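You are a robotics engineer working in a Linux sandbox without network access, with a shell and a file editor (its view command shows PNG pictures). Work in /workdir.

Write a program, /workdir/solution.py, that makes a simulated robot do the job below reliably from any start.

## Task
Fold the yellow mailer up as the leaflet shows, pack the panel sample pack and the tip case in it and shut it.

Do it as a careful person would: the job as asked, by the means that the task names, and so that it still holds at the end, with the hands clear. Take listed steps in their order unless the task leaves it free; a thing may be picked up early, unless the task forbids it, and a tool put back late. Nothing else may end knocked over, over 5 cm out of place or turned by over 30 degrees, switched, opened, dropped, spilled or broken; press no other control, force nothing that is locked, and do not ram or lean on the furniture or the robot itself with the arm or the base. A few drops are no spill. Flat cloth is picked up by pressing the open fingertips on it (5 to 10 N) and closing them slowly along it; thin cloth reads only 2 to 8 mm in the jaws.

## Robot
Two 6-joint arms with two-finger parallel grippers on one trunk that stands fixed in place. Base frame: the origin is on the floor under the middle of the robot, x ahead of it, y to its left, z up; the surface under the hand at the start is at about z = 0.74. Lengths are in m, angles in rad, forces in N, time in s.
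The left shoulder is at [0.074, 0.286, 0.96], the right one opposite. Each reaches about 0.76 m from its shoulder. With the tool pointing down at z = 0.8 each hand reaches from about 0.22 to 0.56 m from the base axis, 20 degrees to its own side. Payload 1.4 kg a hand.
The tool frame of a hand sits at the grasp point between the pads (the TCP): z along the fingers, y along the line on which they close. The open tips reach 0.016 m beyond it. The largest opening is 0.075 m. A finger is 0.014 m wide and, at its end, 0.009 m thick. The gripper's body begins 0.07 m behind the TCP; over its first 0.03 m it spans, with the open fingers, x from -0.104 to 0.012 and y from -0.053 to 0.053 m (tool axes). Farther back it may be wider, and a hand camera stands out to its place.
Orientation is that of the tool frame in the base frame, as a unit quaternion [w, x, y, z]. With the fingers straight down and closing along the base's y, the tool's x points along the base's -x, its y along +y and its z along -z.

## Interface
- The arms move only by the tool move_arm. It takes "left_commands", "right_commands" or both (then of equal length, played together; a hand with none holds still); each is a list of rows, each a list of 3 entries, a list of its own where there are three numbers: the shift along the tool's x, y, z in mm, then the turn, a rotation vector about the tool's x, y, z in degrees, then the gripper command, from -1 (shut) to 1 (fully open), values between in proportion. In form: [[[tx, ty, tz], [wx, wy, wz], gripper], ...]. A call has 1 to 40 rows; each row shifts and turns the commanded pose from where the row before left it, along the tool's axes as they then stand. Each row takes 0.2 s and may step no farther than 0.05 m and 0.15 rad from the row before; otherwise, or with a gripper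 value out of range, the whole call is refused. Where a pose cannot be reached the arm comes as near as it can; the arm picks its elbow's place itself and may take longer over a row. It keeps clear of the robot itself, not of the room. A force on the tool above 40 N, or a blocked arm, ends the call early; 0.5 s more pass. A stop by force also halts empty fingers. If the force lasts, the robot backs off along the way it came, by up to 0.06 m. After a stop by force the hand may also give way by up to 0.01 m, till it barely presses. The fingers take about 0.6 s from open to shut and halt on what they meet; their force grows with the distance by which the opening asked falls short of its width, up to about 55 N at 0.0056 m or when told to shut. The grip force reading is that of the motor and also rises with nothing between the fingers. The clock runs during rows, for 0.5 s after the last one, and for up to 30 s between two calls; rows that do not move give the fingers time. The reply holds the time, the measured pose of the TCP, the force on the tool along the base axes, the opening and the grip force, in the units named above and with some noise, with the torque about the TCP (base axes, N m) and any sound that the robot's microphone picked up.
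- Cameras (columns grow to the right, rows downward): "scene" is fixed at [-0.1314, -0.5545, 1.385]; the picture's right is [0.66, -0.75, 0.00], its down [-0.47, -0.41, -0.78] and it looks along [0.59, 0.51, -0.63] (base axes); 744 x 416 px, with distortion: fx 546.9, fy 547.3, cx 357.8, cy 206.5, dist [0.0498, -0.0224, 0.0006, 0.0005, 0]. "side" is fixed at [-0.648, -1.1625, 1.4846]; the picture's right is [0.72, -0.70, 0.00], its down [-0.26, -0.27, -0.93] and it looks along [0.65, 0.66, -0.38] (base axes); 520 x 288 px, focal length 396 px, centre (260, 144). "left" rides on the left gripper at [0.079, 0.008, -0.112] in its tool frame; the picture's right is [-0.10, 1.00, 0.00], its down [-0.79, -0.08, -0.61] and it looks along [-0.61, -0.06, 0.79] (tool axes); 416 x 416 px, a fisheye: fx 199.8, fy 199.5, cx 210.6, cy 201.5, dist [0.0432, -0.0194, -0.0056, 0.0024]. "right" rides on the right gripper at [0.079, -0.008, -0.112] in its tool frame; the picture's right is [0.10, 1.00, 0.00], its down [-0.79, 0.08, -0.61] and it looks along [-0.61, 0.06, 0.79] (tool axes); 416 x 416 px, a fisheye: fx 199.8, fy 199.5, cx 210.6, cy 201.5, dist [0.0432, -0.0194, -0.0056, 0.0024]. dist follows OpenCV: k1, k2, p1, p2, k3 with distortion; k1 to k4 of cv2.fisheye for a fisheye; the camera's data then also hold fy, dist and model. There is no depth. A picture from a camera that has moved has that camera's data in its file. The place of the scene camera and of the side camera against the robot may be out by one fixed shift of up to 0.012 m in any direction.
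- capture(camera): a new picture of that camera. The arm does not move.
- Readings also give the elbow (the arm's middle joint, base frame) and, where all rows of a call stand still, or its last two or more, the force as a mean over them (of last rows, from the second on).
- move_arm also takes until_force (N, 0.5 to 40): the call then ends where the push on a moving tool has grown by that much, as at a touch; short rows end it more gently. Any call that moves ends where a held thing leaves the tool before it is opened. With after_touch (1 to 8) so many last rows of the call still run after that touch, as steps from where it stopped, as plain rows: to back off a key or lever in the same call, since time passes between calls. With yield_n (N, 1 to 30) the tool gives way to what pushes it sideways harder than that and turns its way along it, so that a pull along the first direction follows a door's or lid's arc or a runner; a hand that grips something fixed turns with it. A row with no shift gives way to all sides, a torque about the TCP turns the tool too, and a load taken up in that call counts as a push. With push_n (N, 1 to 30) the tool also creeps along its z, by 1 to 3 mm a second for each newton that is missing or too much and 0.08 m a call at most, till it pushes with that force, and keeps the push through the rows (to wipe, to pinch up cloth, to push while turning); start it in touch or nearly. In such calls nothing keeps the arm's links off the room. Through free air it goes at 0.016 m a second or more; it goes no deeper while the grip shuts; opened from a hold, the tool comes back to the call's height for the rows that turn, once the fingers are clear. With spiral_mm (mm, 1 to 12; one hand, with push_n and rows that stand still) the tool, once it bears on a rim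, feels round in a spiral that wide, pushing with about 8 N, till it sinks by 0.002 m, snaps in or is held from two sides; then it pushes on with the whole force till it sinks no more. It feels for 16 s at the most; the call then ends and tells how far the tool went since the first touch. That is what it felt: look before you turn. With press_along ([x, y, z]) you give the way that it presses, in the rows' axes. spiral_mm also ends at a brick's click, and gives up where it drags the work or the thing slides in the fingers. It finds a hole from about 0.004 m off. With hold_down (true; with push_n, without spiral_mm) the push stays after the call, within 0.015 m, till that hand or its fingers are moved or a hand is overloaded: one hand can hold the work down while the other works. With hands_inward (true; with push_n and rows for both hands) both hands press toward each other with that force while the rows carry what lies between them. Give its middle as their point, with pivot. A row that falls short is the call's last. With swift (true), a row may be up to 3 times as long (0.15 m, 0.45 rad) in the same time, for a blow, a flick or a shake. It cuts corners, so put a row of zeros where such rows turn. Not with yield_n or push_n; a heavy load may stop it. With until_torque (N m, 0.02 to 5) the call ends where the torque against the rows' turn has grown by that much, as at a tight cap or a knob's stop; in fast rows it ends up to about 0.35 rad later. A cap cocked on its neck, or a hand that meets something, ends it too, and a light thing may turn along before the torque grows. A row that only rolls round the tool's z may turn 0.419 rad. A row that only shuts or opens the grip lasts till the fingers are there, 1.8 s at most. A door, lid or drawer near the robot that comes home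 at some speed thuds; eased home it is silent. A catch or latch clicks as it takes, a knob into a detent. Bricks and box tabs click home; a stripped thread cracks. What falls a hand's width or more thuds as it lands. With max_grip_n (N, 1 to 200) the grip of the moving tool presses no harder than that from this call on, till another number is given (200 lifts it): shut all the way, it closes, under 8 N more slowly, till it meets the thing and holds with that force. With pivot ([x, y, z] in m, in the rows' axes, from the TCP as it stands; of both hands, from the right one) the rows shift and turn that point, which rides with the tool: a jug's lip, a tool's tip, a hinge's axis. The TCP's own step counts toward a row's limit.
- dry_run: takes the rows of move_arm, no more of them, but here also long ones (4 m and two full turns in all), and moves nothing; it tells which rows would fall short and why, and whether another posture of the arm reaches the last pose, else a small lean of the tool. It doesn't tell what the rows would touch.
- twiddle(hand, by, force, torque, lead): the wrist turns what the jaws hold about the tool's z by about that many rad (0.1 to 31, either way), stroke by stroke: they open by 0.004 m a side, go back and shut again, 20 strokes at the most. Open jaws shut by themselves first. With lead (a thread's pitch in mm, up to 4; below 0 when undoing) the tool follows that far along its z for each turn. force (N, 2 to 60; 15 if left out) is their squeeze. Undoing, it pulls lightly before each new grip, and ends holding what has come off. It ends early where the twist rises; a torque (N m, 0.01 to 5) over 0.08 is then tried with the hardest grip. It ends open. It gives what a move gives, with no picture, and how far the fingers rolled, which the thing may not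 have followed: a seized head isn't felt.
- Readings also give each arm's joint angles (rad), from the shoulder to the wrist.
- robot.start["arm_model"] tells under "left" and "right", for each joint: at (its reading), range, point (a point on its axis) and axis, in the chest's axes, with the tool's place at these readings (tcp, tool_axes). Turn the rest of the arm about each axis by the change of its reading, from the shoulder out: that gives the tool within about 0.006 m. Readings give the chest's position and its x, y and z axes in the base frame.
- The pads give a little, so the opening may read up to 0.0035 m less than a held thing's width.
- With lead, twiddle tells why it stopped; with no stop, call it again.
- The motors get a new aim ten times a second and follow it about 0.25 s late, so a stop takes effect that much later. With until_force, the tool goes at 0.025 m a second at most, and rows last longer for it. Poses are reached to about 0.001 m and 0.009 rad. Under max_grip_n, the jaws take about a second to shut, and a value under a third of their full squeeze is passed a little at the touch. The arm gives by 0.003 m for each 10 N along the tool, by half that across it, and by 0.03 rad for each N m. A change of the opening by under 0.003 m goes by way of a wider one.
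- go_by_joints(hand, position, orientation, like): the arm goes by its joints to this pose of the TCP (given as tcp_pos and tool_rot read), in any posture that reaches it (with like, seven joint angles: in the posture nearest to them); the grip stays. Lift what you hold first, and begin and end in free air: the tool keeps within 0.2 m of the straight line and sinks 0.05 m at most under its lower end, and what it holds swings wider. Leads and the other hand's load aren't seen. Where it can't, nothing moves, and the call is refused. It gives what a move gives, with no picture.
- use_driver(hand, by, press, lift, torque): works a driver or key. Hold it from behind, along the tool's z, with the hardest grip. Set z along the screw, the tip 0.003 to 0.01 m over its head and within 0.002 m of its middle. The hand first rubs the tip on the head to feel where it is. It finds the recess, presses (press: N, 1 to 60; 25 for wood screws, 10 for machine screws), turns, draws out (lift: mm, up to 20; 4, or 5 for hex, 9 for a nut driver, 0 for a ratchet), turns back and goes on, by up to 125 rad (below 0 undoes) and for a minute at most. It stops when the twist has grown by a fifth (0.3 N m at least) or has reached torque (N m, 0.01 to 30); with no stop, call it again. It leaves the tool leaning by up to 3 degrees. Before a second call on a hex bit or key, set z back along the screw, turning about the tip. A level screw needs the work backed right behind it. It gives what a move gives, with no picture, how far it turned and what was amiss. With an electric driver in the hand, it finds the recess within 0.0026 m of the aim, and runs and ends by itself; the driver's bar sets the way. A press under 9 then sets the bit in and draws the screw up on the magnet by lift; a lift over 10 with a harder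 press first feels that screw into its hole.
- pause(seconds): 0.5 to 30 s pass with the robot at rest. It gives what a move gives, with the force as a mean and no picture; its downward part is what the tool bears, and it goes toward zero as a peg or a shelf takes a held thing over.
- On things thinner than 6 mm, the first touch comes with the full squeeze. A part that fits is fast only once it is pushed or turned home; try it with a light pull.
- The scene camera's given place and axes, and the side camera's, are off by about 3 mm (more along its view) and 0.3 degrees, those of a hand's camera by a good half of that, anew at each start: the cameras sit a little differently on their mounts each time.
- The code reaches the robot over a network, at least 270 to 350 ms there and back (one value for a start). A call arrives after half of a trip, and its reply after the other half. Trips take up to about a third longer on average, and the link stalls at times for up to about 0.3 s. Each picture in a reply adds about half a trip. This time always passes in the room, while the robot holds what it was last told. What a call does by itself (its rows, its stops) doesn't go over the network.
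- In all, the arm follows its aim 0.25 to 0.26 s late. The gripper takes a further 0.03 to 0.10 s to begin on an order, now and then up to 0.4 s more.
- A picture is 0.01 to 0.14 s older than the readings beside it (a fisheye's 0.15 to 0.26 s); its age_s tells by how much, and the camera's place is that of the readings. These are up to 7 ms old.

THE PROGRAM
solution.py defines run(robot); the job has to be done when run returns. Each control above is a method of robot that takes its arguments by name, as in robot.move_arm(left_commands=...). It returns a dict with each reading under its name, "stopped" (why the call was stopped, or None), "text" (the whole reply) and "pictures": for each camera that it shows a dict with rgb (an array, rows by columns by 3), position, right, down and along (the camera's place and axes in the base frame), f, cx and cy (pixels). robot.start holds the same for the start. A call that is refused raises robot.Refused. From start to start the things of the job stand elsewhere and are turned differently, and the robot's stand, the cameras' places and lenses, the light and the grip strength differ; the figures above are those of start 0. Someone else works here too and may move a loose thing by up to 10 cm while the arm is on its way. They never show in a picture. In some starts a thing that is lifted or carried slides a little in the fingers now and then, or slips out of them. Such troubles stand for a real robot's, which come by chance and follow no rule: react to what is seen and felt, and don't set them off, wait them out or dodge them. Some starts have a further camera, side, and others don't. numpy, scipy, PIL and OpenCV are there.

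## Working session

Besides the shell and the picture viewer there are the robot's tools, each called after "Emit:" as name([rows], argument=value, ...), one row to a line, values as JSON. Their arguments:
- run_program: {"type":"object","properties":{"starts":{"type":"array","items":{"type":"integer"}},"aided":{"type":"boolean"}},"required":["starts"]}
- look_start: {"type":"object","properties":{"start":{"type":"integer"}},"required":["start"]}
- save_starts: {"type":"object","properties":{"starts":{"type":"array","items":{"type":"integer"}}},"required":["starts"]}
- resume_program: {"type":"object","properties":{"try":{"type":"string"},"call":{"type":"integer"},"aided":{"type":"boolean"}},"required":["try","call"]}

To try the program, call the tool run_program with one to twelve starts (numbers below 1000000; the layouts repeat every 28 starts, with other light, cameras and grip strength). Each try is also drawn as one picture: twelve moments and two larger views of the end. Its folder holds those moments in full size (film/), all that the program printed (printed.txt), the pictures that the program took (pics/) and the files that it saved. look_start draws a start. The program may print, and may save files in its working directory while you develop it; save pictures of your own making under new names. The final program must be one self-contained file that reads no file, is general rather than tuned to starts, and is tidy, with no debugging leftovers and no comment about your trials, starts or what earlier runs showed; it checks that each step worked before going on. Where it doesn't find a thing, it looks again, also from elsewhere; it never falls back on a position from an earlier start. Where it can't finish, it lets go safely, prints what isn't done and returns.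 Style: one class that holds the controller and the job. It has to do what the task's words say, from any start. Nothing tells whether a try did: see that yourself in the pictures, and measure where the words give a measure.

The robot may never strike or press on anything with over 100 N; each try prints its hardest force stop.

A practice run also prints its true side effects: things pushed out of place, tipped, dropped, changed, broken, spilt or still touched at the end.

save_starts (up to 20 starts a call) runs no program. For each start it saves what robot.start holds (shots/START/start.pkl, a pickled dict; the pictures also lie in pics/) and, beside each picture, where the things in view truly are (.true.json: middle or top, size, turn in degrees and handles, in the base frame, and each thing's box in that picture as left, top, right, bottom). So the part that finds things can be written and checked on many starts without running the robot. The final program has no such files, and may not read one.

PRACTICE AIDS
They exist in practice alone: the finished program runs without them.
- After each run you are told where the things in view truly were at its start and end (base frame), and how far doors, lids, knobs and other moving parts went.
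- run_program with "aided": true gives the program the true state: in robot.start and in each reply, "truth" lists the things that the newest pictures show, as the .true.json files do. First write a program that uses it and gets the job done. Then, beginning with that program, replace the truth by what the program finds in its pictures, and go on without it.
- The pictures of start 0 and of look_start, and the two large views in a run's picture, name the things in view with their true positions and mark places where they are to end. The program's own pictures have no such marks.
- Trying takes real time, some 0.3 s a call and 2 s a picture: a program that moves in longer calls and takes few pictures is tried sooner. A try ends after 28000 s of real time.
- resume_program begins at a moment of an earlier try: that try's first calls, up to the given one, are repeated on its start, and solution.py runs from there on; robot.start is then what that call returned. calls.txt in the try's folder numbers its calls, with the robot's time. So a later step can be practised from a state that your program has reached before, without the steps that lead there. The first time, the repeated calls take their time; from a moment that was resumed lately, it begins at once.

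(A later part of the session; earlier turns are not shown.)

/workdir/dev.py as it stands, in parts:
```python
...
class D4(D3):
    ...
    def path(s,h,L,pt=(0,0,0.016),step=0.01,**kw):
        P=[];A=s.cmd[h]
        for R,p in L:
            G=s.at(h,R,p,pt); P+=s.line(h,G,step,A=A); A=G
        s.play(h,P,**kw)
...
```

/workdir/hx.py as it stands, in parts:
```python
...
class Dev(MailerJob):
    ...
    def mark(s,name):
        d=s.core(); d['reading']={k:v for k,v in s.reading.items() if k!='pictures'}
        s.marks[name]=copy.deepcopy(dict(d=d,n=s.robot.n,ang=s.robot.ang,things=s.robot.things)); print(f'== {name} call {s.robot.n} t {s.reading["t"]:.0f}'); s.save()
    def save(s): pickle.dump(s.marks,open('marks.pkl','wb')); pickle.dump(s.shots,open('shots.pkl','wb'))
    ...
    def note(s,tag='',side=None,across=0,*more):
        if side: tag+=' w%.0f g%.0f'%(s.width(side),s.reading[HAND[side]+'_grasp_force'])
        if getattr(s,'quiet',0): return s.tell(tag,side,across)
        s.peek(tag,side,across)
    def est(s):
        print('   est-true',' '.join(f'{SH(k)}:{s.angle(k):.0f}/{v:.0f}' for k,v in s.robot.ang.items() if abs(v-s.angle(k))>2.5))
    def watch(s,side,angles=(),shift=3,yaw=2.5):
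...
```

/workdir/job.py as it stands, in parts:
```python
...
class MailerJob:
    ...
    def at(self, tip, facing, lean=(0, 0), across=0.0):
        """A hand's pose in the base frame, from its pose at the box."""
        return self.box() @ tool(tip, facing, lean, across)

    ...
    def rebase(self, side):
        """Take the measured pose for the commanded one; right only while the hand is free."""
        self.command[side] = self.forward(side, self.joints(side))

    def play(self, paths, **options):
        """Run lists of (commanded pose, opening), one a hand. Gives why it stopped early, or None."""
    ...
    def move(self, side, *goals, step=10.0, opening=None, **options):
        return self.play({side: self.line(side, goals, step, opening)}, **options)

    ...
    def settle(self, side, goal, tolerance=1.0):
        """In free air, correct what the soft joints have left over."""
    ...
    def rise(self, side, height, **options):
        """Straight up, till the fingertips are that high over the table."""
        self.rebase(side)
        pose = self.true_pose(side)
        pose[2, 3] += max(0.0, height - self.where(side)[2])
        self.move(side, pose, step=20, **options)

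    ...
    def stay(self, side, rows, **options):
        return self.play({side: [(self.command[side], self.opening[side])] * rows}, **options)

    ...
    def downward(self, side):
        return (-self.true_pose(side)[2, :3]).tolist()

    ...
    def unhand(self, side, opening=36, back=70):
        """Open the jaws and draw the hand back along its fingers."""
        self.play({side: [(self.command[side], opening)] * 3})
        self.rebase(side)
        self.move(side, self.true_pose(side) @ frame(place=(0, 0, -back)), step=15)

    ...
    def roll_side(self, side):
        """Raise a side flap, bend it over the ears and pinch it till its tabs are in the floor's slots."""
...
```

```bash
cd /workdir && cat src/f_fold.py src/z_tail.py hx.py solution.py mk.sh last.sh
```

```text
    # ------------------------------------------------------------------ elements of folding

    def park(self, side):
        self.travel(side, tool((250, 140, 1010), 140) if side < 0 else tool((270, -360, 1000), 180))

    def look(self, side):
        return self.fit(self.snap(side))

    def watch(self, side, angles=(), shift=3, yaw=2.5):
        """Look again after a touch that has left creases at about these angles: name -> (angle, spread)."""
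        for name, (angle, spread) in dict(angles).items():
            self.expect(name, angle, spread)
        self.box_may_have_moved(shift, yaw)
        return self.look(side)

    def rise(self, side, height, **options):
        """Straight up, till the fingertips are that high over the table."""
        self.rebase(side)
        pose = self.true_pose(side)
        pose[2, 3] += max(0.0, height - self.where(side)[2])
        self.move(side, pose, step=20, **options)

    def hold(self, side, place, facing, lean, force=12, opening=0, over=70):
        """Press the card onto the table at a place of the box, and keep pressing."""
        self.travel(side, self.at((*place, over), facing, lean), opening=opening)
        self.look(side)
        near = self.at((*place, CARD + 5 + np.hypot(*lean) / 7), facing, lean)
        self.move(side, near, step=15)
        self.settle(side, near)
        down = (-near[2, :3]).tolist()
        self.stay(side, 6, push_n=4, press_along=down)
        self.stay(side, 5, push_n=force, hold_down=True, press_along=down)

    def stay(self, side, rows, **options):
        return self.play({side: [(self.command[side], self.opening[side])] * rows}, **options)

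    def hook(self, crease, way, reach, z, facing, lean, opening):
        """Pose that puts the pad of the outer finger `reach` outward of a point of a crease."""
        outer = np.sign(polar(facing - 90) @ way)
        return self.at((*(np.array(crease) + reach * np.array(way)), z), facing, lean, outer * opening / 2)

    def downward(self, side):
        return (-self.true_pose(side)[2, :3]).tolist()

    def width(self, side):
        return self.reading[HAND[side] + "_gripper_width"] * 1000

    def touch_down(self, side, force):
        """From just above the card, come down on it softly and then press."""
        self.stay(side, 7, push_n=4, press_along=self.downward(side))
        self.stay(side, 4, push_n=force, press_along=self.downward(side))

    def lever_front(self, side, x, facing, most):
        """Pin the floor with one finger, catch the front wall's edge with the other and roll the hand."""
        reach = 58.4 * polar(self.angle("front"))
        opening = reach[0] + (1 if reach[1] < 4 else 5)
        outer = np.sign(polar(facing - 90)[1] * -1)
        pose = lambda gap, z: self.hook((x, -54), (0, -1), reach[0] + gap, z, facing, (0, -2), opening)
        self.travel(side, pose(4, 50 + reach[1]), opening=opening)
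        self.box_may_have_moved(2, 1)
        self.look(side)
        near = pose(opening - reach[0] + .6, 8)
        self.move(side, near)
        self.settle(side, near)
        self.touch_down(side, 24 if reach[1] < 4 else 16)
        self.note("down", side, outer * opening / 2)
        self.play({side: [(self.command[side], 0)] * 7}, push_n=24, max_grip_n=6)
        self.note("shut", side, outer * opening / 2)
        held = self.width(side)
        pivot = frame(place=(0, -outer * (held / 2 + 9), TIP))
        rolled = 0
        for grip in (12, 12, 12)[:most // 15]:
            start = self.command[side]
            rows = [(start @ pivot @ frame(turn((np.radians(-3 * outer * k), 0, 0))) @ inverse(pivot), 0) for k in range(1, 6)]
            self.play({side: rows}, push_n=22, max_grip_n=grip, press_along=self.downward(side))
            self.note("roll", side, outer * held / 2)
            if self.width(side) < held - 12:
                break
            rolled += 15
        start, width = self.command[side], self.width(side)
        lift = inverse(self.true_pose(side))[:3, 2]
        self.play({side: [(start @ frame(place=lift * 6 * k), min(75, width + 4 * k)) for k in range(0, 6)]}, max_grip_n=200)
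        self.rise(side, 75)
        self.expect("front", .55 * (self.angle("front") + rolled) - 2, 8)
        self.box_may_have_moved(3, 1.5)
        self.look(side)
        self.note("released")

    def note(self, *what):
        pass

    def grip_front(self, side, x=50, lean=0, z=24):
        """Take the front wall between the pads from above; it comes upright as they close."""
        start, facing = min(self.angle("front"), 85), 90 - 90 * side

        def astride(angle, slack):
            out, up = 58.4 * polar(angle)
            height, opening = z - 58.4 + max(up, 40), out + CARD + slack
            tip = (side * (x + (height - z) * np.tan(np.radians(lean))), -54 - out / 2, height)
            return self.at(tip, facing, (side * lean, 0)), min(opening, 75)

        down, opening = astride(start, 22)
        self.travel(side, frame(place=(0, 0, 30)) @ down @ frame(place=(0, 0, -50)), opening=opening)
        self.box_may_have_moved(2, 1)
        self.look(side)
        self.move(side, down)
        self.settle(side, down, 2)
        self.note("astride", side)
        self.move(side, astride(start, 10), *[astride(angle, 0) for angle in np.linspace(start, 88, 8)], astride(90, 7), astride(90, 7))
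        self.settle(side, astride(90, 7)[0], 2)
        self.play({side: [(self.command[side], 0)] * 3}, max_grip_n=200)
        self.stay(side, 7, push_n=3, press_along=self.downward(side))
        self.expect("front", 90, 4)
        self.box_may_have_moved(3, 2)
        self.look(side)
        self.note("gripped", side)

    def release_front(self, side):
        """Open the hand so that the front wall springs back clear of the fingers, and lift it off."""
        self.rebase(side)
        pose, out = self.true_pose(side), -self.box()[:3, 1]
        self.move(side, (pose, 12), (frame(place=out * 6) @ pose, 40), (frame(place=out * 22) @ pose, 72), step=6)
        self.rebase(side)
        self.move(side, frame(place=UP * 30) @ self.true_pose(side) @ frame(place=(0, 0, -45)), step=15)

    def carry(self, side, place):
        """Slide the box, which the hand holds by its front wall, to a place (x, y, yaw)."""
        self.rebase(side)
        hold, start = inverse(self.box()) @ self.true_pose(side), self.state[BOX].copy()
        change = np.array([place[0] - start[0], place[1] - start[1], 0, wrap(place[2] - start[3])])
        lifted = start + (0, 0, 5, 0)
        count = int(abs(change[3]) / 15) + 1
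        goals = [planar(*lifted + change * k / count) @ hold for k in range(count + 1)] + [planar(*start + change) @ hold]
        self.move(side, *goals, step=12)
        self.placed(side, hold)

    def placed(self, side, hold):
        """Take the box's place from the hand that holds it, and check it in a picture."""
        box = self.true_pose(side) @ inverse(hold)
        for offset, value, spread in ((0, box[0, 3], 4), (1, box[1, 3], 4), (3, np.degrees(np.arctan2(box[1, 0], box[0, 0])), 2.5)):
            self.loosen(BOX.start + offset, spread, value)
        self.look(side)

    def posed(self, angles):
        """The panels' frames with some creases at other angles."""
        state = self.state.copy()
        for name, angle in angles.items():
            state[FOLD + INDEX[name]] = angle
        return self.panel_frames(state)

    def touching(self, name, angles, flat, facing, lean, gap=0.0, opening=0):
        """Pose of a hand whose fingers touch a panel's outer face, with their tip over a point of the flat blank."""
        panel = self.posed(angles)[INDEX[name]]
        pose = tool(apply(panel, (*flat, 0)), facing, lean)
        points = apply(inverse(panel) @ pose, self.finger_points(opening))
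        family = [INDEX[other] for other in PANELS if self.hangs_on(other, name)]
        pose[:3, 3] -= panel[:3, 2] * (gap + points[np.isin(self.panel_at(points), family), 2].max())
        return self.box() @ pose

    def drive(self, side, goal, lead=20, tolerance=2.0, **options):
        """Against a load, lead the soft arm on till the fingertips are at the goal. Gives what is missing."""
        for _ in range(3):
            missing = apply(goal, (0, 0, TIP)) - apply(self.true_pose(side), (0, 0, TIP))
            if np.linalg.norm(missing) < tolerance:
                break
            ahead = self.command[side][:3, 3] + missing - self.aim(side, goal)[:3, 3]
            ahead *= min(1, lead / np.linalg.norm(ahead))
            self.move(side, frame(place=ahead) @ goal, step=5, **options)
        return apply(goal, (0, 0, TIP)) - apply(self.true_pose(side), (0, 0, TIP))

    def hangs_on(self, name, ancestor):
        return name is not None and (name == ancestor or self.hangs_on(PANELS[name][0], ancestor))

    @staticmethod
    def finger_points(opening):
        up, wide, thick = np.meshgrid(np.linspace(0, 1, 43), np.linspace(0, 1, 7), (-1, 1))
        low, high = -7 - 78 * up, 7 + 5 * up
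        return np.stack([low + (high - low) * wide, thick * (opening / 2 + 9 + 14 * up), TIP - 84 * up], -1).reshape(-1, 3)

    def let_go(self, side, opening=45, height=90):
        self.play({side: [(self.command[side], opening)] * 3})
        self.rise(side, height)

    def crease_back(self, side, most=152):
        """One hand pins the back wall while the other, which holds the front wall, shuts the blank like a book."""
        facing = 90 + 90 * side
        aside = self.at((-side * 150, 100, 130), facing, (-side * 30, 0))
        self.travel(-side, aside, opening=0)
        self.hold(-side, (-side * 60, 95), facing, (-side * 38, 8), 18)
        self.note("H", -side)
        self.rebase(side)
        hold = inverse(self.box()) @ self.true_pose(side)

        def swung(angle, lean):
            out, up = (108 - np.interp(angle, (20, 60), (0, 5))) * polar(angle)
            return self.box() @ frame(turn((-np.radians(lean), 0, 0)), (0, 54 - out, up)) @ frame(place=(0, 54, 0)) @ hold

        def swing(start, end, **options):
            self.move(side, *[swung(*goal) for goal in np.linspace(start, end, int(abs(end[0] - start[0]) / 8) + 2)[1:]], step=8, **options)
            self.note("swing%d %s" % (end[0], apply(inverse(self.box()) @ self.true_pose(side) @ inverse(hold), (0, -54, 0)).round()), side)

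        def pressing(angle, radius, lean, opening):
            out, up = radius * polar(angle) + 4 * polar(angle - 90)
            return self.at((x, 57 - out, up), 90 - 90 * side, (0, lean), side * (opening / 2 + 4)), opening

        x = apply(hold, (0, 0, TIP))[0]
        swing((0, 0), (106, 12))
        press = lambda: dict(push_n=10, press_along=self.downward(side))
        self.stay(side, 4, hold_down=True, **press())
        self.rebase(-side)
        self.move(-side, frame(place=self.box()[:3, 1] * 8) @ self.true_pose(-side) @ frame(place=(0, 0, -20)), aside)
        self.park(-side)
        self.note("Hoff", side)
        swing((106, 12), (128, 12), **press())
        swing((128, 12), (144, 12))
        self.move(side, pressing(138, 104, 10, 14), pressing(145, 94, 6, 45), pressing(155, 92, 2, 72), pressing(172, 92, -3, 75), step=6)
        self.note("low", side, side * 41)
        self.stay(side, 8, push_n=10, press_along=self.downward(side))
        self.note("flat", side, side * 41)
        self.move(side, pressing(165, 92, -3, 75), pressing(150, 92, 2, 70), pressing(135, 94, 8, 45), pressing(128, 104, 10, 12), step=6)
        self.note("raised", side, side * 10)
        self.play({side: [(self.command[side], 0)] * 4})
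        self.note("regrip", side)
        hold = tool((x, -54, 5), 90 - 90 * side)
        swing((128, 10), (112, 10))
        self.stay(side, 5, **press())
        swing((112, 10), (85, -5), **press())
        swing((85, -5), (55, -20), **press())
        self.rebase(side)
        swing((55, -20), (30, -10))
        swing((30, -10), (5, 0))
        self.expect("back", 85, 8)
        self.placed(side, hold)

    def grip_upright_front(self, side, x=38, lean=27, wall=84, z=24):
        """Take the creased front wall from above, holding it a little short of upright."""
        def astride(angle):
            return self.at((side * x, -54 - z / np.tan(np.radians(angle)), z), 90 - 90 * side, (side * lean, angle - 90))

        start = np.clip(self.angle("front"), 70, 90)
        self.travel(side, astride(start) @ frame(place=(0, 0, -75)), opening=36)
        self.watch(side, shift=1, yaw=1)
        self.move(side, astride(start), astride(wall))
        self.settle(side, astride(wall), 1.5)
        self.play({side: [(self.command[side], 0)] * 4}, max_grip_n=200)
        self.watch(side, {"front": (wall, 3)})
        self.note("gripped", side)

    def unhand(self, side, opening=36, back=70):
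        """Open the jaws and draw the hand back along its fingers."""
        self.play({side: [(self.command[side], opening)] * 3})
        self.rebase(side)
        self.move(side, self.true_pose(side) @ frame(place=(0, 0, -back)), step=15)

    def push_ear(self, side, wall, angles, facing, leans, dwell):
        """With shut fingertips, push an ear round through the angles and come away again."""
        ear, start = wall + " ear" + END[side], self.angle(wall)

        def against(angle, gap=0):
            if wall == "back":
                leaning, height = np.interp(angle, (0, 25, 60, 100), (start, 84, 84, start + 2)), np.interp(angle, (45, 90), (28, 18))
            else:
                leaning, height = start, 20
            flat = (side * 123, (54 + height) * (1 if wall == "back" else -1))
            return self.touching(ear, {ear: angle, wall: start if gap > 6 else leaning}, flat, 90 + side * (facing - 90),
                                 (side * 43, np.interp(angle, *leans)), gap)

        def beside(angle):
            return frame(place=self.box()[:3, 0] * side * 40) @ against(angle, 10)

        self.travel(side, raised(beside(self.angle(ear)), 70), opening=0)
        self.watch(side, shift=1, yaw=1)
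        first = self.angle(ear)
        self.move(side, beside(first), against(first, 8))
        self.move(side, *[against(angle) for angle in np.arange(angles, first + 5, -15)[::-1]], step=6)
        self.note(ear, side)
        self.wait(dwell)
        rest = .58 * angles - 2
        self.move(side, *[against(angle, 3) for angle in np.arange(angles - 20, rest, -20)], against(rest, 7), step=8)
        self.move(side, frame(place=self.box()[:3, 0] * side * 25) @ against(rest, 7))
        self.rise(side, 110)
        self.watch(side, {ear: (rest, 10), wall: (start, 5)})
        self.note("done", side)

    def fold_ears(self, side):
        self.push_ear(side, "back", 75, -90, ((45, 75), (-15, -22)), .5)
        self.push_ear(side, "back", 158, 0, ((45, 100), (-20, -20)), 4)
        self.push_ear(side, "front", 158, 0, ((45, 110, 150), (-12, 0, 14)), 4)

    def rock(self, side, most=54):
        """Holding the front wall, rock the box onto its far side, so that the flap there stays off the table."""
        self.rebase(side)
        hold, edge = inverse(self.box()) @ self.true_pose(side), frame(place=(-side * 88.2, 0, 0))
        rocked = [self.box() @ edge @ frame(turn((0, np.radians(-side * angle), 0)), (0, 0, -min(angle, 2))) @ inverse(edge) @ hold
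                  for angle in np.linspace(0, most, 7)]
        self.move(side, *rocked, step=12)
        self.note("rocked", side)
        self.wait(3)
        self.move(side, *rocked[::-1], step=15)
        self.expect("outer" + END[-side], .5 * most - 2, 6)
        self.placed(side, hold)
        self.note("level", side)

    def grip_back_ear(self, side):
        """Take a back ear between the pads, bring the back wall upright by it and press the box down."""
        def astride(angle):
            ear = self.posed({"back": angle, "back ear" + END[side]: 90})[INDEX["back ear" + END[side]]]
            return self.at(apply(ear, (side * 117, 84, CARD / 2)), -90, (0, 47 - angle))

        self.travel(side, raised(astride(self.angle("back")) @ frame(place=(0, 0, -50)), 30), opening=32)
        self.watch(side, shift=1, yaw=1)
        start = self.angle("back")
        self.move(side, astride(start) @ frame(place=(0, 0, -50)), astride(start))
        self.settle(side, astride(start), 1.5)
        self.play({side: [(self.command[side], 0)] * 4}, max_grip_n=200)
        self.note("ear held", side)
        self.move(side, *[astride(angle) for angle in np.linspace(start, 91, 4)], step=6)
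        self.press_down(side)
        self.note("upright", side)

    def press_down(self, side, force=12):
        self.touch_down(side, force)
        self.stay(side, 2, push_n=force, hold_down=True, press_along=self.downward(side))

    def roll_side(self, side):
        """Raise a side flap, bend it over the ears and pinch it till its tabs are in the floor's slots."""
        def jaws(x, z, lean, opening, finger=-1):
            """The end of the inner (-1) or outer (1) finger's pad at that place."""
            return self.at((side * x, -8, z + 3), -90, (side * lean, -33), -finger * side * opening / 2), opening

        def under(angle, deep, gap=0.0):
            """The shut fingers' inner flank under the flap's edge."""
            x, z = (88.2, 0) + 122.8 * polar(angle) - deep * polar(50) + (9 + deep / 6 + gap) * polar(-40)
            return jaws(x, z, 40, 0)

        self.travel(side, raised(under(20, 30, 25)[0], 80), opening=0)
        self.watch(side)
        self.rebase(-side)
        hold, edge = self.true_pose(-side), self.box() @ frame(place=(-side * 88.2, 0, 0))
        self.move(-side, edge @ frame(turn((0, np.radians(-side * 12), 0))) @ inverse(edge) @ hold)
        self.move(side, under(20, 30, 25), under(20, 30))
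        self.move(-side, hold)
        self.press_down(-side)
        self.move(side, under(30, 26), under(40, 22), under(48, 22), step=6)
        self.move(side, under(56, 34), jaws(128, 64, 38, 10), step=6)
        self.move(side, jaws(112, 74, 35, 40), jaws(92, 82, 32, 60), step=6)
        self.move(side, jaws(76, 79, 35, 58), jaws(64, 73, 35, 48), jaws(90, 50, 35, 34, 1), step=4)
        self.move(side, jaws(89, 44, 20, 42, 1), step=4)
        self.note("D", side, -side * self.width(side) / 2)
        self.move(side, jaws(89, 36, 6, 38, 1), step=4)
        self.move(side, jaws(89, 22, 0, 34, 1), jaws(89, 14, 0, 32, 1), step=3)
        self.note("F", side, -side * self.width(side) / 2)
        self.jaws = jaws

    def setup(self):
        pass


def run(robot):
    MailerJob(robot).run()
"dev harness"
import sys,pickle,glob,copy,types,os
sys.path.insert(0,'/workdir')
from job import *
np.set_printoptions(suppress=True,precision=1,linewidth=200)
NAME={'front wall':'front','back wall':'back','lid':'lid','tuck flap':'tuck'}
for s_,e_ in (('left','-'),('right','+')):
    for a_,b_ in {'front ear':'front ear','back ear':'back ear','outer wall':'outer','wall top':'top','inner wall':'inner','lid wing':'wing'}.items(): NAME[s_+' '+a_]=b_+e_
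SH=lambda n:n.replace('front ear','fe').replace('back ear','be').replace('front','F').replace('back','B').replace('outer','o').replace('inner','i').replace('top','t').replace('wing','w')
class Spy:
    def __init__(s,robot,n0=0):
        s.robot=robot; s.start=robot.start; s.Refused=robot.Refused; s.n=n0; s.ang={}; s.things={}; s.fresh=set(); s.see(robot.start)
    def see(s,r):
        if 'truth' not in r: return
        s.fresh=set()
        for t in r['truth']:
            s.things[t['name']]=t
            if 'now' in t and t['name'][14:] in NAME: s.ang[NAME[t['name'][14:]]]=t['now']; s.fresh.add(NAME[t['name'][14:]])
    def __getattr__(s,k):
        f=getattr(s.robot,k)
        def g(**kw):
            r=f(**kw); s.n+=1; s.see(r)
            if k!='dry_run':
                if r.get('stopped') and 'until_force' not in kw: print('  STOP#%d'%s.n,r['stopped'][:110])
                for a,b in r.items():
                    if 'out of reach' in a: print('  SHORT#%d'%s.n,a[:5],str(b)[-110:])
                    if 'sound' in a or 'heard' in a: print('  #%d'%s.n,a,str(b)[:70])
            return r
        return g
class Dev(MailerJob):
    def __init__(s,robot,run=None,mark=None):
        s.shots=[]; s.marks={}
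        if run is None: super().__init__(Spy(robot)); return
        s.marks=pickle.load(open(glob.glob(f'/workdir/runs/{run}*/marks.pkl')[0],'rb')); m=copy.deepcopy(s.marks[mark])
        s.__dict__.update(m['d']); s.robot=Spy(robot,m['n']); s.robot.ang={**m['ang'],**s.robot.ang}; s.robot.things={**m['things'],**s.robot.things}
        if 't' in robot.start: s.reading=robot.start
        s.build_card_model()
    def core(s): return {k:v for k,v in s.__dict__.items() if k not in ('robot','shots','marks','panel_map')}
    def mark(s,name):
        d=s.core(); d['reading']={k:v for k,v in s.reading.items() if k!='pictures'}
        s.marks[name]=copy.deepcopy(dict(d=d,n=s.robot.n,ang=s.robot.ang,things=s.robot.things)); print(f'== {name} call {s.robot.n} t {s.reading["t"]:.0f}'); s.save()
    def save(s): pickle.dump(s.marks,open('marks.pkl','wb')); pickle.dump(s.shots,open('shots.pkl','wb'))
    def make_shot(s,side,p):
        s.shots.append(dict(side=side,p=p,reading={k:v for k,v in s.reading.items() if k not in('pictures','truth')},state=s.state.copy(),cov=s.cov.copy(),ang=dict(s.robot.ang),fresh=set(s.robot.fresh),things=dict(s.robot.things),n=s.robot.n,arms=s.arms,mounts=copy.deepcopy(s.mounts)))
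        return super().make_shot(side,p)
    def truebox(s):
        t=s.robot.things['yellow mailer']; return np.array([t['centre'][0]*1000,t['centre'][1]*1000,740,t['yaw']])
    def cheat(s,shift=2.,ang=1.5):
        "predict from the truth"
        b=s.truebox()
        for i,sp in ((0,shift),(1,shift),(3,1.)): s.loosen(BOX.start+i,sp,b[i])
        for n,a in s.robot.ang.items(): s.expect(n,a,ang if abs(a)>1 else .3)
    def tell(s,tag='',side=None,across=0):
        o=f'{tag} #{s.robot.n}'
        if side:
            z=(inverse(s.box())@s.true_pose(side))[:3,2]
            o+=f" tip{s.where(side,across).round(0).astype(int)} ln{np.degrees(np.arctan2(-z[:2],-z[2])).round().astype(int)} F{(s.box()[:3,:3].T@np.array(s.reading[HAND[side]+'_ft_force'])).round().astype(int)}"
        if 'yellow mailer' in s.robot.things:
            b=s.truebox(); d=b-s.state[BOX]-getattr(s,"gauge",0); d[3]=wrap(d[3]); d[:2]=s.box()[:2,:2].T@d[:2]; tl=s.robot.things['yellow mailer']['tilt']
            if np.abs(d[[0,1,3]]).max()>2.5 or tl: o+=f' dB{d[[0,1,3]].round().astype(int)} tilt{tl}'
            o+=' '+' '.join(f'{SH(k)}={v:.0f}' for k,v in s.robot.ang.items() if abs(v)>=1.5 and abs(v-getattr(s,'told',{}).get(k,0))>=1)
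            s.told=dict(s.robot.ang)
        print(o)
    def calib(s):
        b=s.truebox()
        for i,sp in enumerate((10,10,5,3)): s.loosen(BOX.start+i,sp,b[i])
        for side in (1,-1):
            s.park(-side); sh=s.arms[side]['points'][0]; c=apply(s.box(),(0,40,0)); h=np.degrees(np.arctan2(*(sh-c)[1::-1])); dist=np.linalg.norm((sh-c)[:2])
            for df,ln,z,off in ((0,(0,0),160,0),(-80,(0,0),110,0),(80,(0,0),110,0),(-70,(0,-25),70,-40),(70,(0,25),70,40),(-90,(35,0),60,0),(0,(25,0),80,40)):
                R=planar(0,0,0,h)[:2,:2]; p=c[:2]+R@(max(0,dist-420),off)
                s.travel(side,tool((*p,740+z),h+df,R@ln),opening=75); s.look(side)
            s.park(side)
        s.gauge=b-s.state[BOX]; print('gauge',s.gauge)
    def peek(s,tag='',side=None,across=0):
        s.robot.capture(camera='scene'); s.tell(tag,side,across)
    def note(s,tag='',side=None,across=0,*more):
        if side: tag+=' w%.0f g%.0f'%(s.width(side),s.reading[HAND[side]+'_grasp_force'])
        if getattr(s,'quiet',0): return s.tell(tag,side,across)
        s.peek(tag,side,across)
    def est(s):
        print('   est-true',' '.join(f'{SH(k)}:{s.angle(k):.0f}/{v:.0f}' for k,v in s.robot.ang.items() if abs(v-s.angle(k))>2.5))
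    def watch(s,side,angles=(),shift=3,yaw=2.5):
        f=super().watch(side,angles,shift,yaw); b=s.truebox(); d=b-s.state[BOX]-getattr(s,'gauge',0); d[3]=wrap(d[3])
        bad={k:(round(s.angle(k)),round(v)) for k,v in s.robot.ang.items() if k in s.robot.fresh and abs(v-s.angle(k))>10}
        if (np.hypot(*d[:2])>8 or abs(d[3])>4) and not s.robot.things['yellow mailer']['tilt']:
            print('  RESCUE box',d.round(),'found%.2f'%f); b=b-getattr(s,'gauge',0)
            for i,sp in ((0,3),(1,3),(3,1.5)): s.loosen(BOX.start+i,sp,b[i])
            bad[0]=0
        if bad:
            print('  RESCUE',{SH(k):v for k,v in bad.items() if k})
            for k in bad:
                if k: s.expect(k,s.robot.ang[k],3)
            f=s.look(side)
        return f
import sys; sys.path.insert(0,'/workdir')
from hx import *
def run(robot):
  d=Dev(robot,'054','held')
  try:
    d.roll_side(1); J=d.jaws; del d.jaws; d.mark('F')
    for grip in (6,12,25):
      d.rebase(1); z=d.where(1)[2]-3
      d.move(1,J(89.5,z,0,20,1),J(89.5,z,0,10,1),step=1.5,max_grip_n=grip); d.note('10',1)
      d.play({1:[(d.command[1],0)]*8},max_grip_n=grip); d.note('shut%d'%grip,1)
      d.move(1,J(89.5,z-8,0,0,1),step=1.5,opening=0); d.note('down',1)
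      d.move(1,J(89.5,z-5,0,14,1),step=1.5); d.stay(1,5); d.note('14',1)
      d.move(1,J(89.5,z,0,28,1),step=1.5); d.note('28',1)
      if d.robot.ang['top+']+d.robot.ang['inner+']>172: break
    d.unhand(1,40,80); d.note('free',1); d.mark('side')
  finally: d.save()
#!/bin/bash
cat /workdir/src/*.py > /workdir/job.py
#!/bin/bash
# print the part of the latest run's log that the tool reply cuts off
f=$(ls -d /workdir/runs/* | tail -1)/printed.txt; n=$(stat -c %s $f); if [ $n -gt 1900 ]; then head -c $((n-1700)) $f | cut -c1-${1:-170}; fi; echo; date
```

View /workdir/start0/pics/000_scene.png

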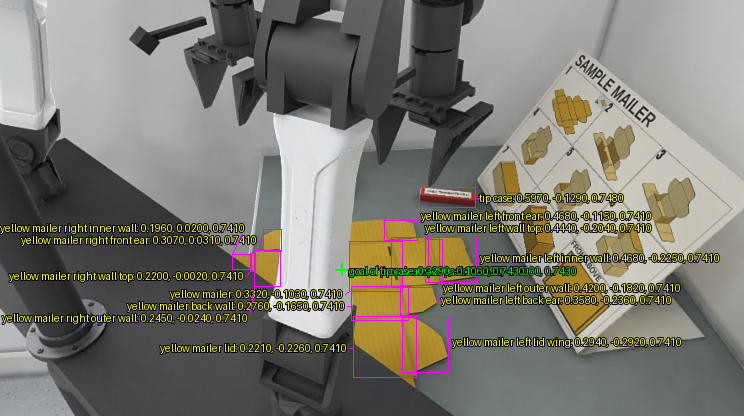

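```bash
cd /workdir && ls runs/057_start24 runs/057_start24/film; cat runs/057_start24/printed.txt | cut -c1-200; cat runs/050_start24/solution.py; cat runs/048_start24/solution.py; cat design.py; cat mont.py
```

```text
runs/057_start24:
calls.txt
film
film.png
marks.pkl
pics
printed.txt
shots.pkl
solution.py

runs/057_start24/film:
00_588s.png
01_617s.png
02_627s.png
03_629s.png
04_636s.png
05_642s.png
06_648s.png
07_655s.png
08_661s.png
09_663s.png
10_670s.png
11_675s.png
  RESCUE box [ 6. -9. -1.  2.] found0.45
  RESCUE {'B': (75, 89)}
D w42 g0 #302 tip[91 -4 49] ln[ 23 -36] F[1 2 0] dB[ 5  6 -1] tilt0 be+=90 o+=90 t+=87 i+=8
F w32 g1 #305 tip[89 -4 20] ln[  1 -34] F[ 1 -2  3] dB[ 5  6 -1] tilt0 t+=93 i+=59
== F call 305 t 622
10 w20 g5 #307 tip[81 -5 21] ln[  1 -34] F[-1  3 -1] dB[ 5  6 -2] tilt0 t+=85 i+=81
shut6 w20 g4 #309 tip[81 -4 21] ln[  1 -34] F[-2  2  0] dB[ 5  6 -2] tilt0 
down w20 g6 #311 tip[82 -4 15] ln[  2 -34] F[-3 -4 12] dB[ 5  6 -2] tilt0 
14 w20 g7 #314 tip[79 -4 16] ln[  1 -34] F[ 0 -1  4] dB[ 5  6 -2] tilt0 
28 w28 g1 #316 tip[ 77 -11  17] ln[  0 -32] F[-1  3 -2] dB[ 5  6 -2] tilt0 i+=77
10 w18 g8 #318 tip[ 82 -12  16] ln[  0 -32] F[-1  1  1] dB[ 5  6 -2] tilt0 t+=78 i+=92
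shut12 w17 g8 #320 tip[ 83 -11  17] ln[  0 -32] F[ 0 -2  1] dB[ 5  6 -2] tilt0 t+=75 i+=96
down w17 g8 #322 tip[ 84 -10  11] ln[  2 -33] F[-3 -4 12] dB[ 5  6 -2] tilt0 i+=97
14 w16 g7 #325 tip[ 82 -10  11] ln[  1 -33] F[ 1 -3  4] dB[ 5  7 -2] tilt0 t+=71 i+=102
28 w28 g1 #327 tip[ 77 -11  16] ln[ -1 -33] F[ 1  0 -3] dB[ 5  6 -2] tilt1 o+=89 t+=75 i+=86
  STOP#328 stopped in row 7 (right hand): the held thing left the tool; the commanded pose is now the measured one
10 w13 g0 #329 tip[ 86 -11  16] ln[ -1 -33] F[-1  0 -1] dB[ 5  7 -2] tilt0 o+=90 t+=69 i+=111
shut25 w9 g33 #331 tip[ 87 -11  16] ln[ -1 -33] F[-2  1  0] dB[ 5  7 -2] tilt0 
down w9 g34 #333 tip[ 88 -11  10] ln[  0 -32] F[ -7 -13  31] dB[ 6  7 -2] tilt0 t+=72 i+=108
14 w14 g0 #336 tip[83 -9 11] ln[  0 -33] F[ 1  0 -2] dB[ 6  7 -2] tilt1 t+=75 i+=104
28 w28 g0 #338 tip[76 -9 15] ln[  0 -33] F[ 1  1 -3] dB[ 6  7 -2] tilt1 
free w40 g0 #341 tip[ 75 -53  83] ln[  0 -33] F[ 0  3 -1] dB[ 6  7 -2] tilt1 
== side call 341 t 674
import sys; sys.path.insert(0,'/workdir')
from hx import *
def up(g,h): return frame(place=UP*h)@g
def run(robot):
  d=Dev(robot,'048','B')
  try:
    d.travel(1,d.at((120,-60,130),0,(25,0)),opening=0)
    d.hold(-1,(-62,22),180,(-30,-8),12); d.note('H',-1)
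    T=lambda a,y=-99,gap=0:d.touching('front',{'front':a},(55,y),0,(30,0),gap)
    a=d.angle('front'); g=T(a,-112,8)
    d.travel(1,up(g,60)); d.look(1); g=T(a,-112,8); d.move(1,g); d.note('behind',1)
    d.move(1,T(a+10,-108),T(70,-104),T(90),T(110),T(125),T(140),step=6); d.note('140',1)
    d.move(1,T(155),T(170),step=6); d.note('170',1)
    d.stay(1,8,push_n=6,press_along=d.downward(1)); d.note('pressed',1)
    d.wait(10)
    d.rebase(1); d.move(1,T(120),T(90),T(60,-108,5),up(T(60,-108,5),60)); d.expect('front',72,8); d.look(1); d.note('F',1); d.est(); d.mark('F')
    for nm,sg,ln in (('back',1,(35,-15)),('front',-1,(30,0))):
      w0=d.angle(nm)
      E=lambda a,w,gap=0:d.touching(nm+' ear+',{nm+' ear+':a,nm:w},(120,84*sg),0,ln,gap)
      g=E(0,w0,8); o=frame(place=d.box()[:3,0]*45)@g
      d.travel(1,up(o,70)); d.look(1); d.move(1,o,g); d.note(nm,1)
      d.move(1,E(5,80),E(20,88),E(45,90),step=6); d.note('45',1)
      d.move(1,E(70,85),E(90,75),step=6); d.note('90',1)
      d.move(1,E(115,68),E(140,60),step=6); d.note('140',1)
      d.move(1,E(170,55),step=6); d.note('170',1)
      d.move(1,E(120,66),E(90,70),E(60,70,4),step=8); d.rise(1,110); d.expect(nm+' ear+',72,10); d.expect(nm,w0,5); d.look(1); d.note('done',1); d.est()
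    d.mark('ears+')
  finally: d.save()
import sys; sys.path.insert(0,'/workdir')
from hx import *
def run(robot):
  d=Dev(robot,'045','carried')
  try:
    d.crease_back(1); d.est(); d.mark('booked')
    d.release_front(1); d.expect('front',40,8); d.box_may_have_moved(3,2); d.look(1); d.note('free'); d.est(); d.mark('B')
    for k in range(3): d.wait(30); d.note('later')
  finally: d.save()
"offline reach / clearance checks"
from hx import *
from scipy.spatial import cKDTree
L=pickle.load(open('/workdir/runs/007_start6/log.pkl','rb')); J=MailerJob(types.SimpleNamespace(start=L[0][1]))
def cloud(part,n=5):
    t=np.linspace(0,1,n); P=part.reshape(2,2,2,3)
    w=np.stack([1-t,t],1); return np.einsum('ai,bj,ck,ijkd->abcd',w,w,w,P).reshape(-1,3)
GRID=np.array([(x,y,1.35) for x in np.arange(-210,211,4.) for y in np.arange(-112,272,4.)]); OWN=J.panel_at(GRID); GRID=GRID[OWN>=0]; OWN=OWN[OWN>=0]
NAMES=list(PANELS)
def state(box,**ang):
    s=np.zeros(len(J.state)); s[BOX]=box[0],box[1],740,box[2]
    for n in PANELS:
        k=SH(n); s[FOLD+INDEX[n]]=ang.get(k.replace('+','R').replace('-','L'),ang.get(k.rstrip('+-'),0))
    return s
def body(side,pose,op):
    q,miss=J.posture(side,pose,.03); P=[apply(pose,cloud(p,7)) for p in J.hand_parts(side,op)]; pts=J.chain(side,q)[1]
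    arm=np.vstack([np.linspace(pts[k],pts[k+1],10) for k in (1,2,3,4)])
    lo,hi=J.arms[side]['range'].T
    return q,miss,np.vstack([P[0],P[2]]),np.vstack([P[1],P[3]]+P[4:]),arm,np.degrees(np.minimum(q-lo,hi-q))
def check(tag,s,hands,quiet=False):
    "hands: side->(tool pose in box frame, opening)"
    J.state=s; B=J.box(); card=apply(B,J.folded(J.panel_frames(s),OWN,GRID)); T=cKDTree(card); o=tag; got={}; worst=99
    for side,(g,op) in hands.items():
        q,miss,fing,rest,arm,mar=body(side,B@g,op); got[side]=(np.vstack([fing,rest]),arm)
        d,i=T.query(rest); k=d.argmin(); low=np.vstack([fing,rest]); plate=np.maximum(low[:,0]-165,low[:,2]-845).min()
        wall=max((low[:,0]+low[:,1]).max(),(arm[:,0]+arm[:,1]).max()+55)
        o+=f" | {HAND[side][0]} miss{miss:.0f} j{mar.argmin()}:{mar.min():.0f} roll{np.degrees(q[5]):.0f} card{d[k]:.0f}({SH(NAMES[OWN[i[k]]])}) z{rest[:,2].min()-740:.0f} plate{plate:.0f} wall{wall:.0f}"
        worst=min(worst,-miss if miss>1 else mar.min(),plate-10)
    if len(got)==2:
        a,b=got[1],got[-1]; hh=min(cKDTree(a[0]).query(b[0])[0].min(),cKDTree(a[0]).query(b[1])[0].min()-40,cKDTree(a[1]).query(b[0])[0].min()-40,cKDTree(a[1]).query(b[1])[0].min()-80)
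        o+=f' | hands{hh:.0f}'; worst=min(worst,hh-10)
    if not quiet: print(o)
    return worst
def T(s,name,ang,flat,f,l,**k):
    J.state=s; return inverse(J.box())@J.touching(name,ang,flat,f,l,**k)
def clear(s,sd,g,op=0,skip=()):
    "clearance of the whole hand to panels other than skip, joint margin"
    W=J.folded(J.panel_frames(s),OWN,GRID); k=~np.isin(OWN,[INDEX[n] for n in skip])
    P=np.vstack([apply(g,cloud(p,9)) for p in J.hand_parts(sd,op)]); d,i=cKDTree(W[k]).query(P); J.state=s
    q=J.postures(sd,J.box()@g); lo,hi=J.arms[sd]['range'].T; m=np.degrees(np.minimum(q-lo,hi-q))
    return f'{apply(g,(0,0,TIP)).round().astype(int)} {SH(NAMES[OWN[k][i[d.argmin()]]])}{d.min():.0f} j{m.argmin()}:{m.min():.0f}'
"montage of a run's pictures: mont.py RUN n1 n2 .. (call numbers); scene pictures are cropped round the box"
import sys,glob,json,cv2,numpy as np
d=glob.glob(f'/workdir/runs/{sys.argv[1]}*')[0]; fs=sorted(glob.glob(d+'/pics/*.png')); T=[]
for a in sys.argv[2:]:
    f=glob.glob(d+f'/film/{a[1:]}*')[0] if a[0]=='f' else min(fs,key=lambda f:abs(int(f.split('/')[-1].split('_')[0])-int(a)))
    im=cv2.imread(f)
    if im.shape[1]>im.shape[0]:
        y=(np.minimum(im[...,2],im[...,1]).astype(int)-im[...,0]>50); y[:,int(.62*im.shape[1]):]=0; r,c=np.nonzero(y); S=int(im.shape[0]*.62)
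        r0=int(np.clip(np.median(r)-S*.58,0,im.shape[0]-S)); c0=int(np.clip(np.median(c)-S/2,0,im.shape[1]-S)); im=im[r0:r0+S,c0:c0+S]
    im=cv2.resize(im,(340,340),interpolation=cv2.INTER_CUBIC); cv2.putText(im,f.split('/')[-1][:9],(4,14),0,.5,(0,0,255),1); T.append(im)
n=min(4,len(T)); T+=[0*T[0]]*(-len(T)%n)
cv2.imwrite('/workdir/v/m.png',np.vstack([np.hstack(T[i:i+n]) for i in range(0,len(T),n)]))
```

```bash
cd /workdir && ls runs/057_start24/pics | tail -30; python mont.py 057 f10 f11 999 ; cat runs/048_start24/printed.txt | cut -c1-160
```

```text
362_scene.json
362_scene.png
364_scene.json
364_scene.png
367_scene.json
367_scene.png
369_scene.json
369_scene.png
371_scene.json
371_scene.png
373_scene.json
373_scene.png
375_scene.json
375_scene.png
378_scene.json
378_scene.png
380_scene.json
380_scene.png
382_scene.json
382_scene.png
384_scene.json
384_scene.png
386_scene.json
386_scene.png
389_scene.json
389_scene.png
391_scene.json
391_scene.png
394_scene.json
394_scene.png
H w0 g39 #118 tip[-60  92   4] ln[-40  11] F[-5  1 18] dB[0 1 0] tilt1 
swing106 [  6.  57. 105.] w3 g18 #120 tip[ 56  63 124] ln[-1 15] F[ 1 -7  7] dB[ 4 55  3] tilt86 B=86 F=20
pressed w3 g18 #122 tip[ 56  62 123] ln[-1 15] F[-3 -3 12] dB[ 4 55  3] tilt86 
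Hoff w3 g17 #125 tip[ 56  62 123] ln[-1 15] F[-3 -1 11] dB[ 4 56  3] tilt86 
swing128 [  3. 107.  97.] w3 g17 #127 tip[ 53 111 115] ln[-1 11] F[ 3 -3  8] dB[ 2 85  2] tilt116 B=115 F=-15
swing152 [  1. 148.  66.] w3 g17 #129 tip[ 51 152  84] ln[-1  8] F[ 0  0 15] dB[  1 105   2] tilt144 o+=-3 B=139 lid=5 F=-46
flat w3 g17 #131 tip[ 51 149  88] ln[-1  9] F[-1  2  7] dB[  2 104   2] tilt141 B=138 lid=3 F=-43
crept w3 g17 #134 tip[ 52 145  91] ln[ 0 10] F[0 0 5] dB[  1 101   2] tilt137 B=136 F=-37
swing115 [  1.  95. 115.] w3 g16 #136 tip[ 51  98 133] ln[ 0 10] F[-2  4  0] dB[ 0 88  1] tilt98 B=95 F=2
swing85 [ 3. 37. 97.] w3 g17 #139 tip[ 53  36 116] ln[ 0 -3] F[-3  0 10] dB[ 1 57  1] tilt66 B=68 F=21
swing55 [ 3. -5. 62.] w3 g17 #141 tip[ 53 -10  80] ln[  0 -19] F[-2  0  2] dB[ 0 37  2] tilt35 F=36
swing30 [  1. -26.  35.] w3 g16 #143 tip[ 51 -29  53] ln[  0 -12] F[2 0 2] dB[-1 25  2] tilt20 F=57
swing8 [  3. -40.  -3.] w3 g17 #145 tip[ 53 -40  16] ln[ 0 -2] F[ 0 -2 12] dB[-1 15  2] tilt0 F=87
   est-true 
== booked call 146 t 317
free #150 F=44
   est-true 
== B call 150 t 322
later #152 
later #154 
later #156 
```

View /workdir/runs/057_start24/film.png

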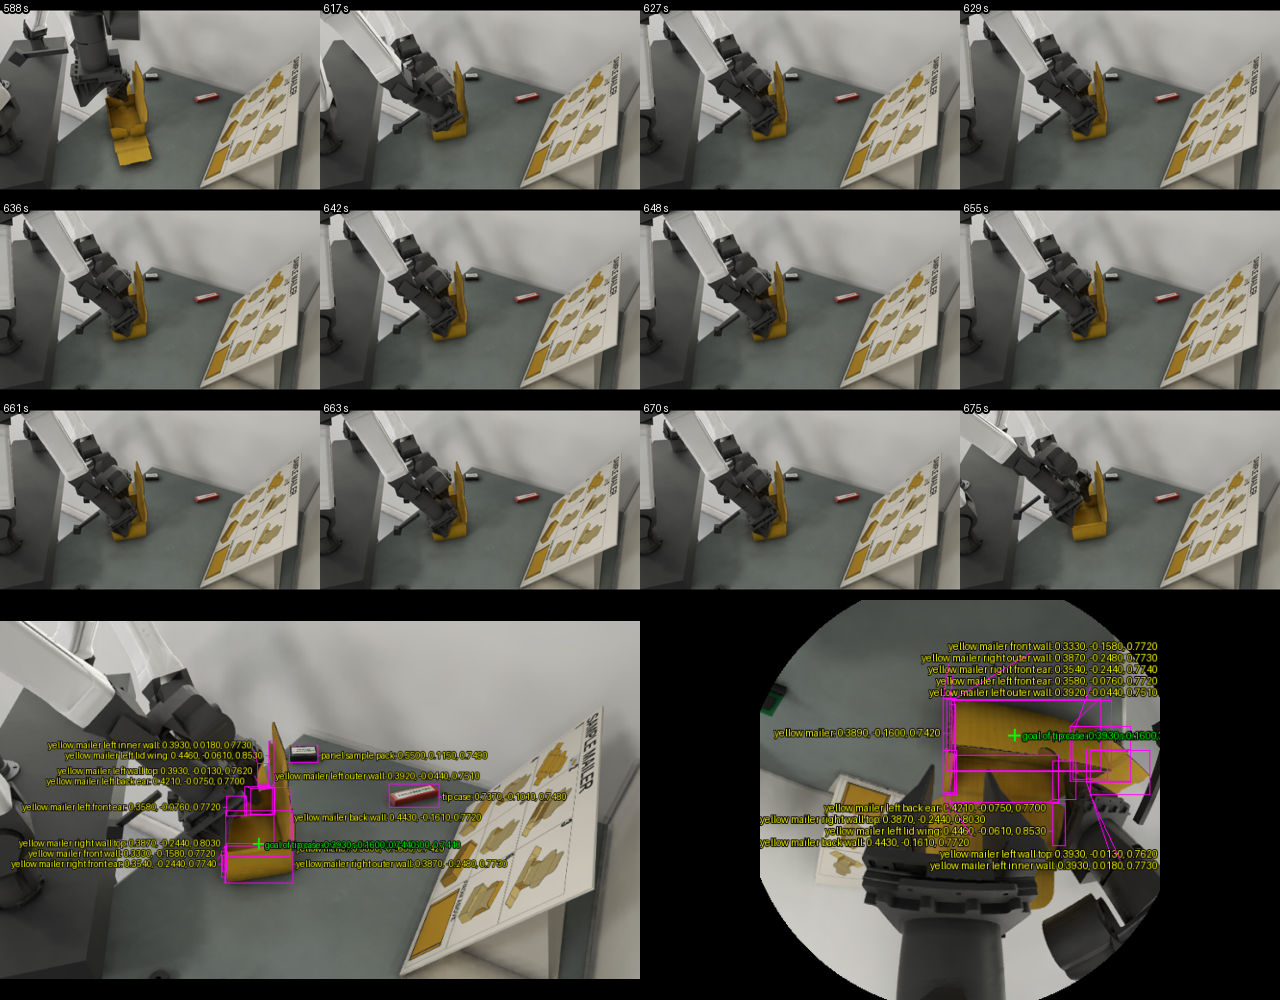

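```bash
cd /workdir && python - <<'E'
import re
s=open('hx.py').read()
s=s.replace("""                    if 'sound' in a or 'heard' in a: print('  #%d'%s.n,a,str(b)[:70])
""","""                for m in re.findall(r'[^\\n]*(?:click|thud|crack|sound)[^\\n]*',r.get('text','')): print('  #%d'%s.n,m[:90])
""")
open('hx.py','w').write(s)
E
cat > solution.py <<'E'
import sys; sys.path.insert(0,'/workdir')
from hx import *
def run(robot):
  d=Dev(robot,'057','side')
  try:
    d.watch(1,{'outer+':(90,1),'top+':(80,5),'inner+':(100,5),'back':(90,2)},6,2); d.est()
    P=lambda z,x=83:d.at((x,-8,z),-90,(0,-33))
    d.move(1,P(85),opening=0); d.move(1,P(70)); d.settle(1,P(70))
    for f in (4,10,20):
      d.stay(1,7,push_n=f,press_along=d.downward(1)); d.note('press%d'%f,1)
    d.rise(1,85); d.note('off',1)
    d.move(1,(P(85,85),36)); d.move(1,P(30,85)); d.settle(1,P(30,85)); d.play({1:[(d.command[1],0)]*4},max_grip_n=200); d.note('gripped',1)
    d.unhand(-1,32,60); d.rise(-1,130); d.watch(-1,{'back':(88,3),'back ear-':(90,5)}); d.note('Lfree',-1); d.est(); d.mark('swap')
    d.roll_side(-1); J=d.jaws; del d.jaws; d.mark('F2')
    d.rebase(-1); z=13
    d.move(-1,J(89.5,z,0,20,1),J(89.5,z,0,10,1),step=1.5,max_grip_n=200); d.note('10',-1)
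    d.play({-1:[(d.command[-1],0)]*5}); d.note('shut',-1)
    d.move(-1,J(89.5,z-8,0,0,1),step=1.5,opening=0); d.note('down',-1)
    d.move(-1,J(89.5,z-5,0,14,1),step=1.5); d.stay(-1,3); d.note('14',-1)
    d.move(-1,J(89.5,z,0,28,1),step=1.5); d.note('28',-1); d.mark('side2')
  finally: d.save()
E
```

```text
(no output)
```

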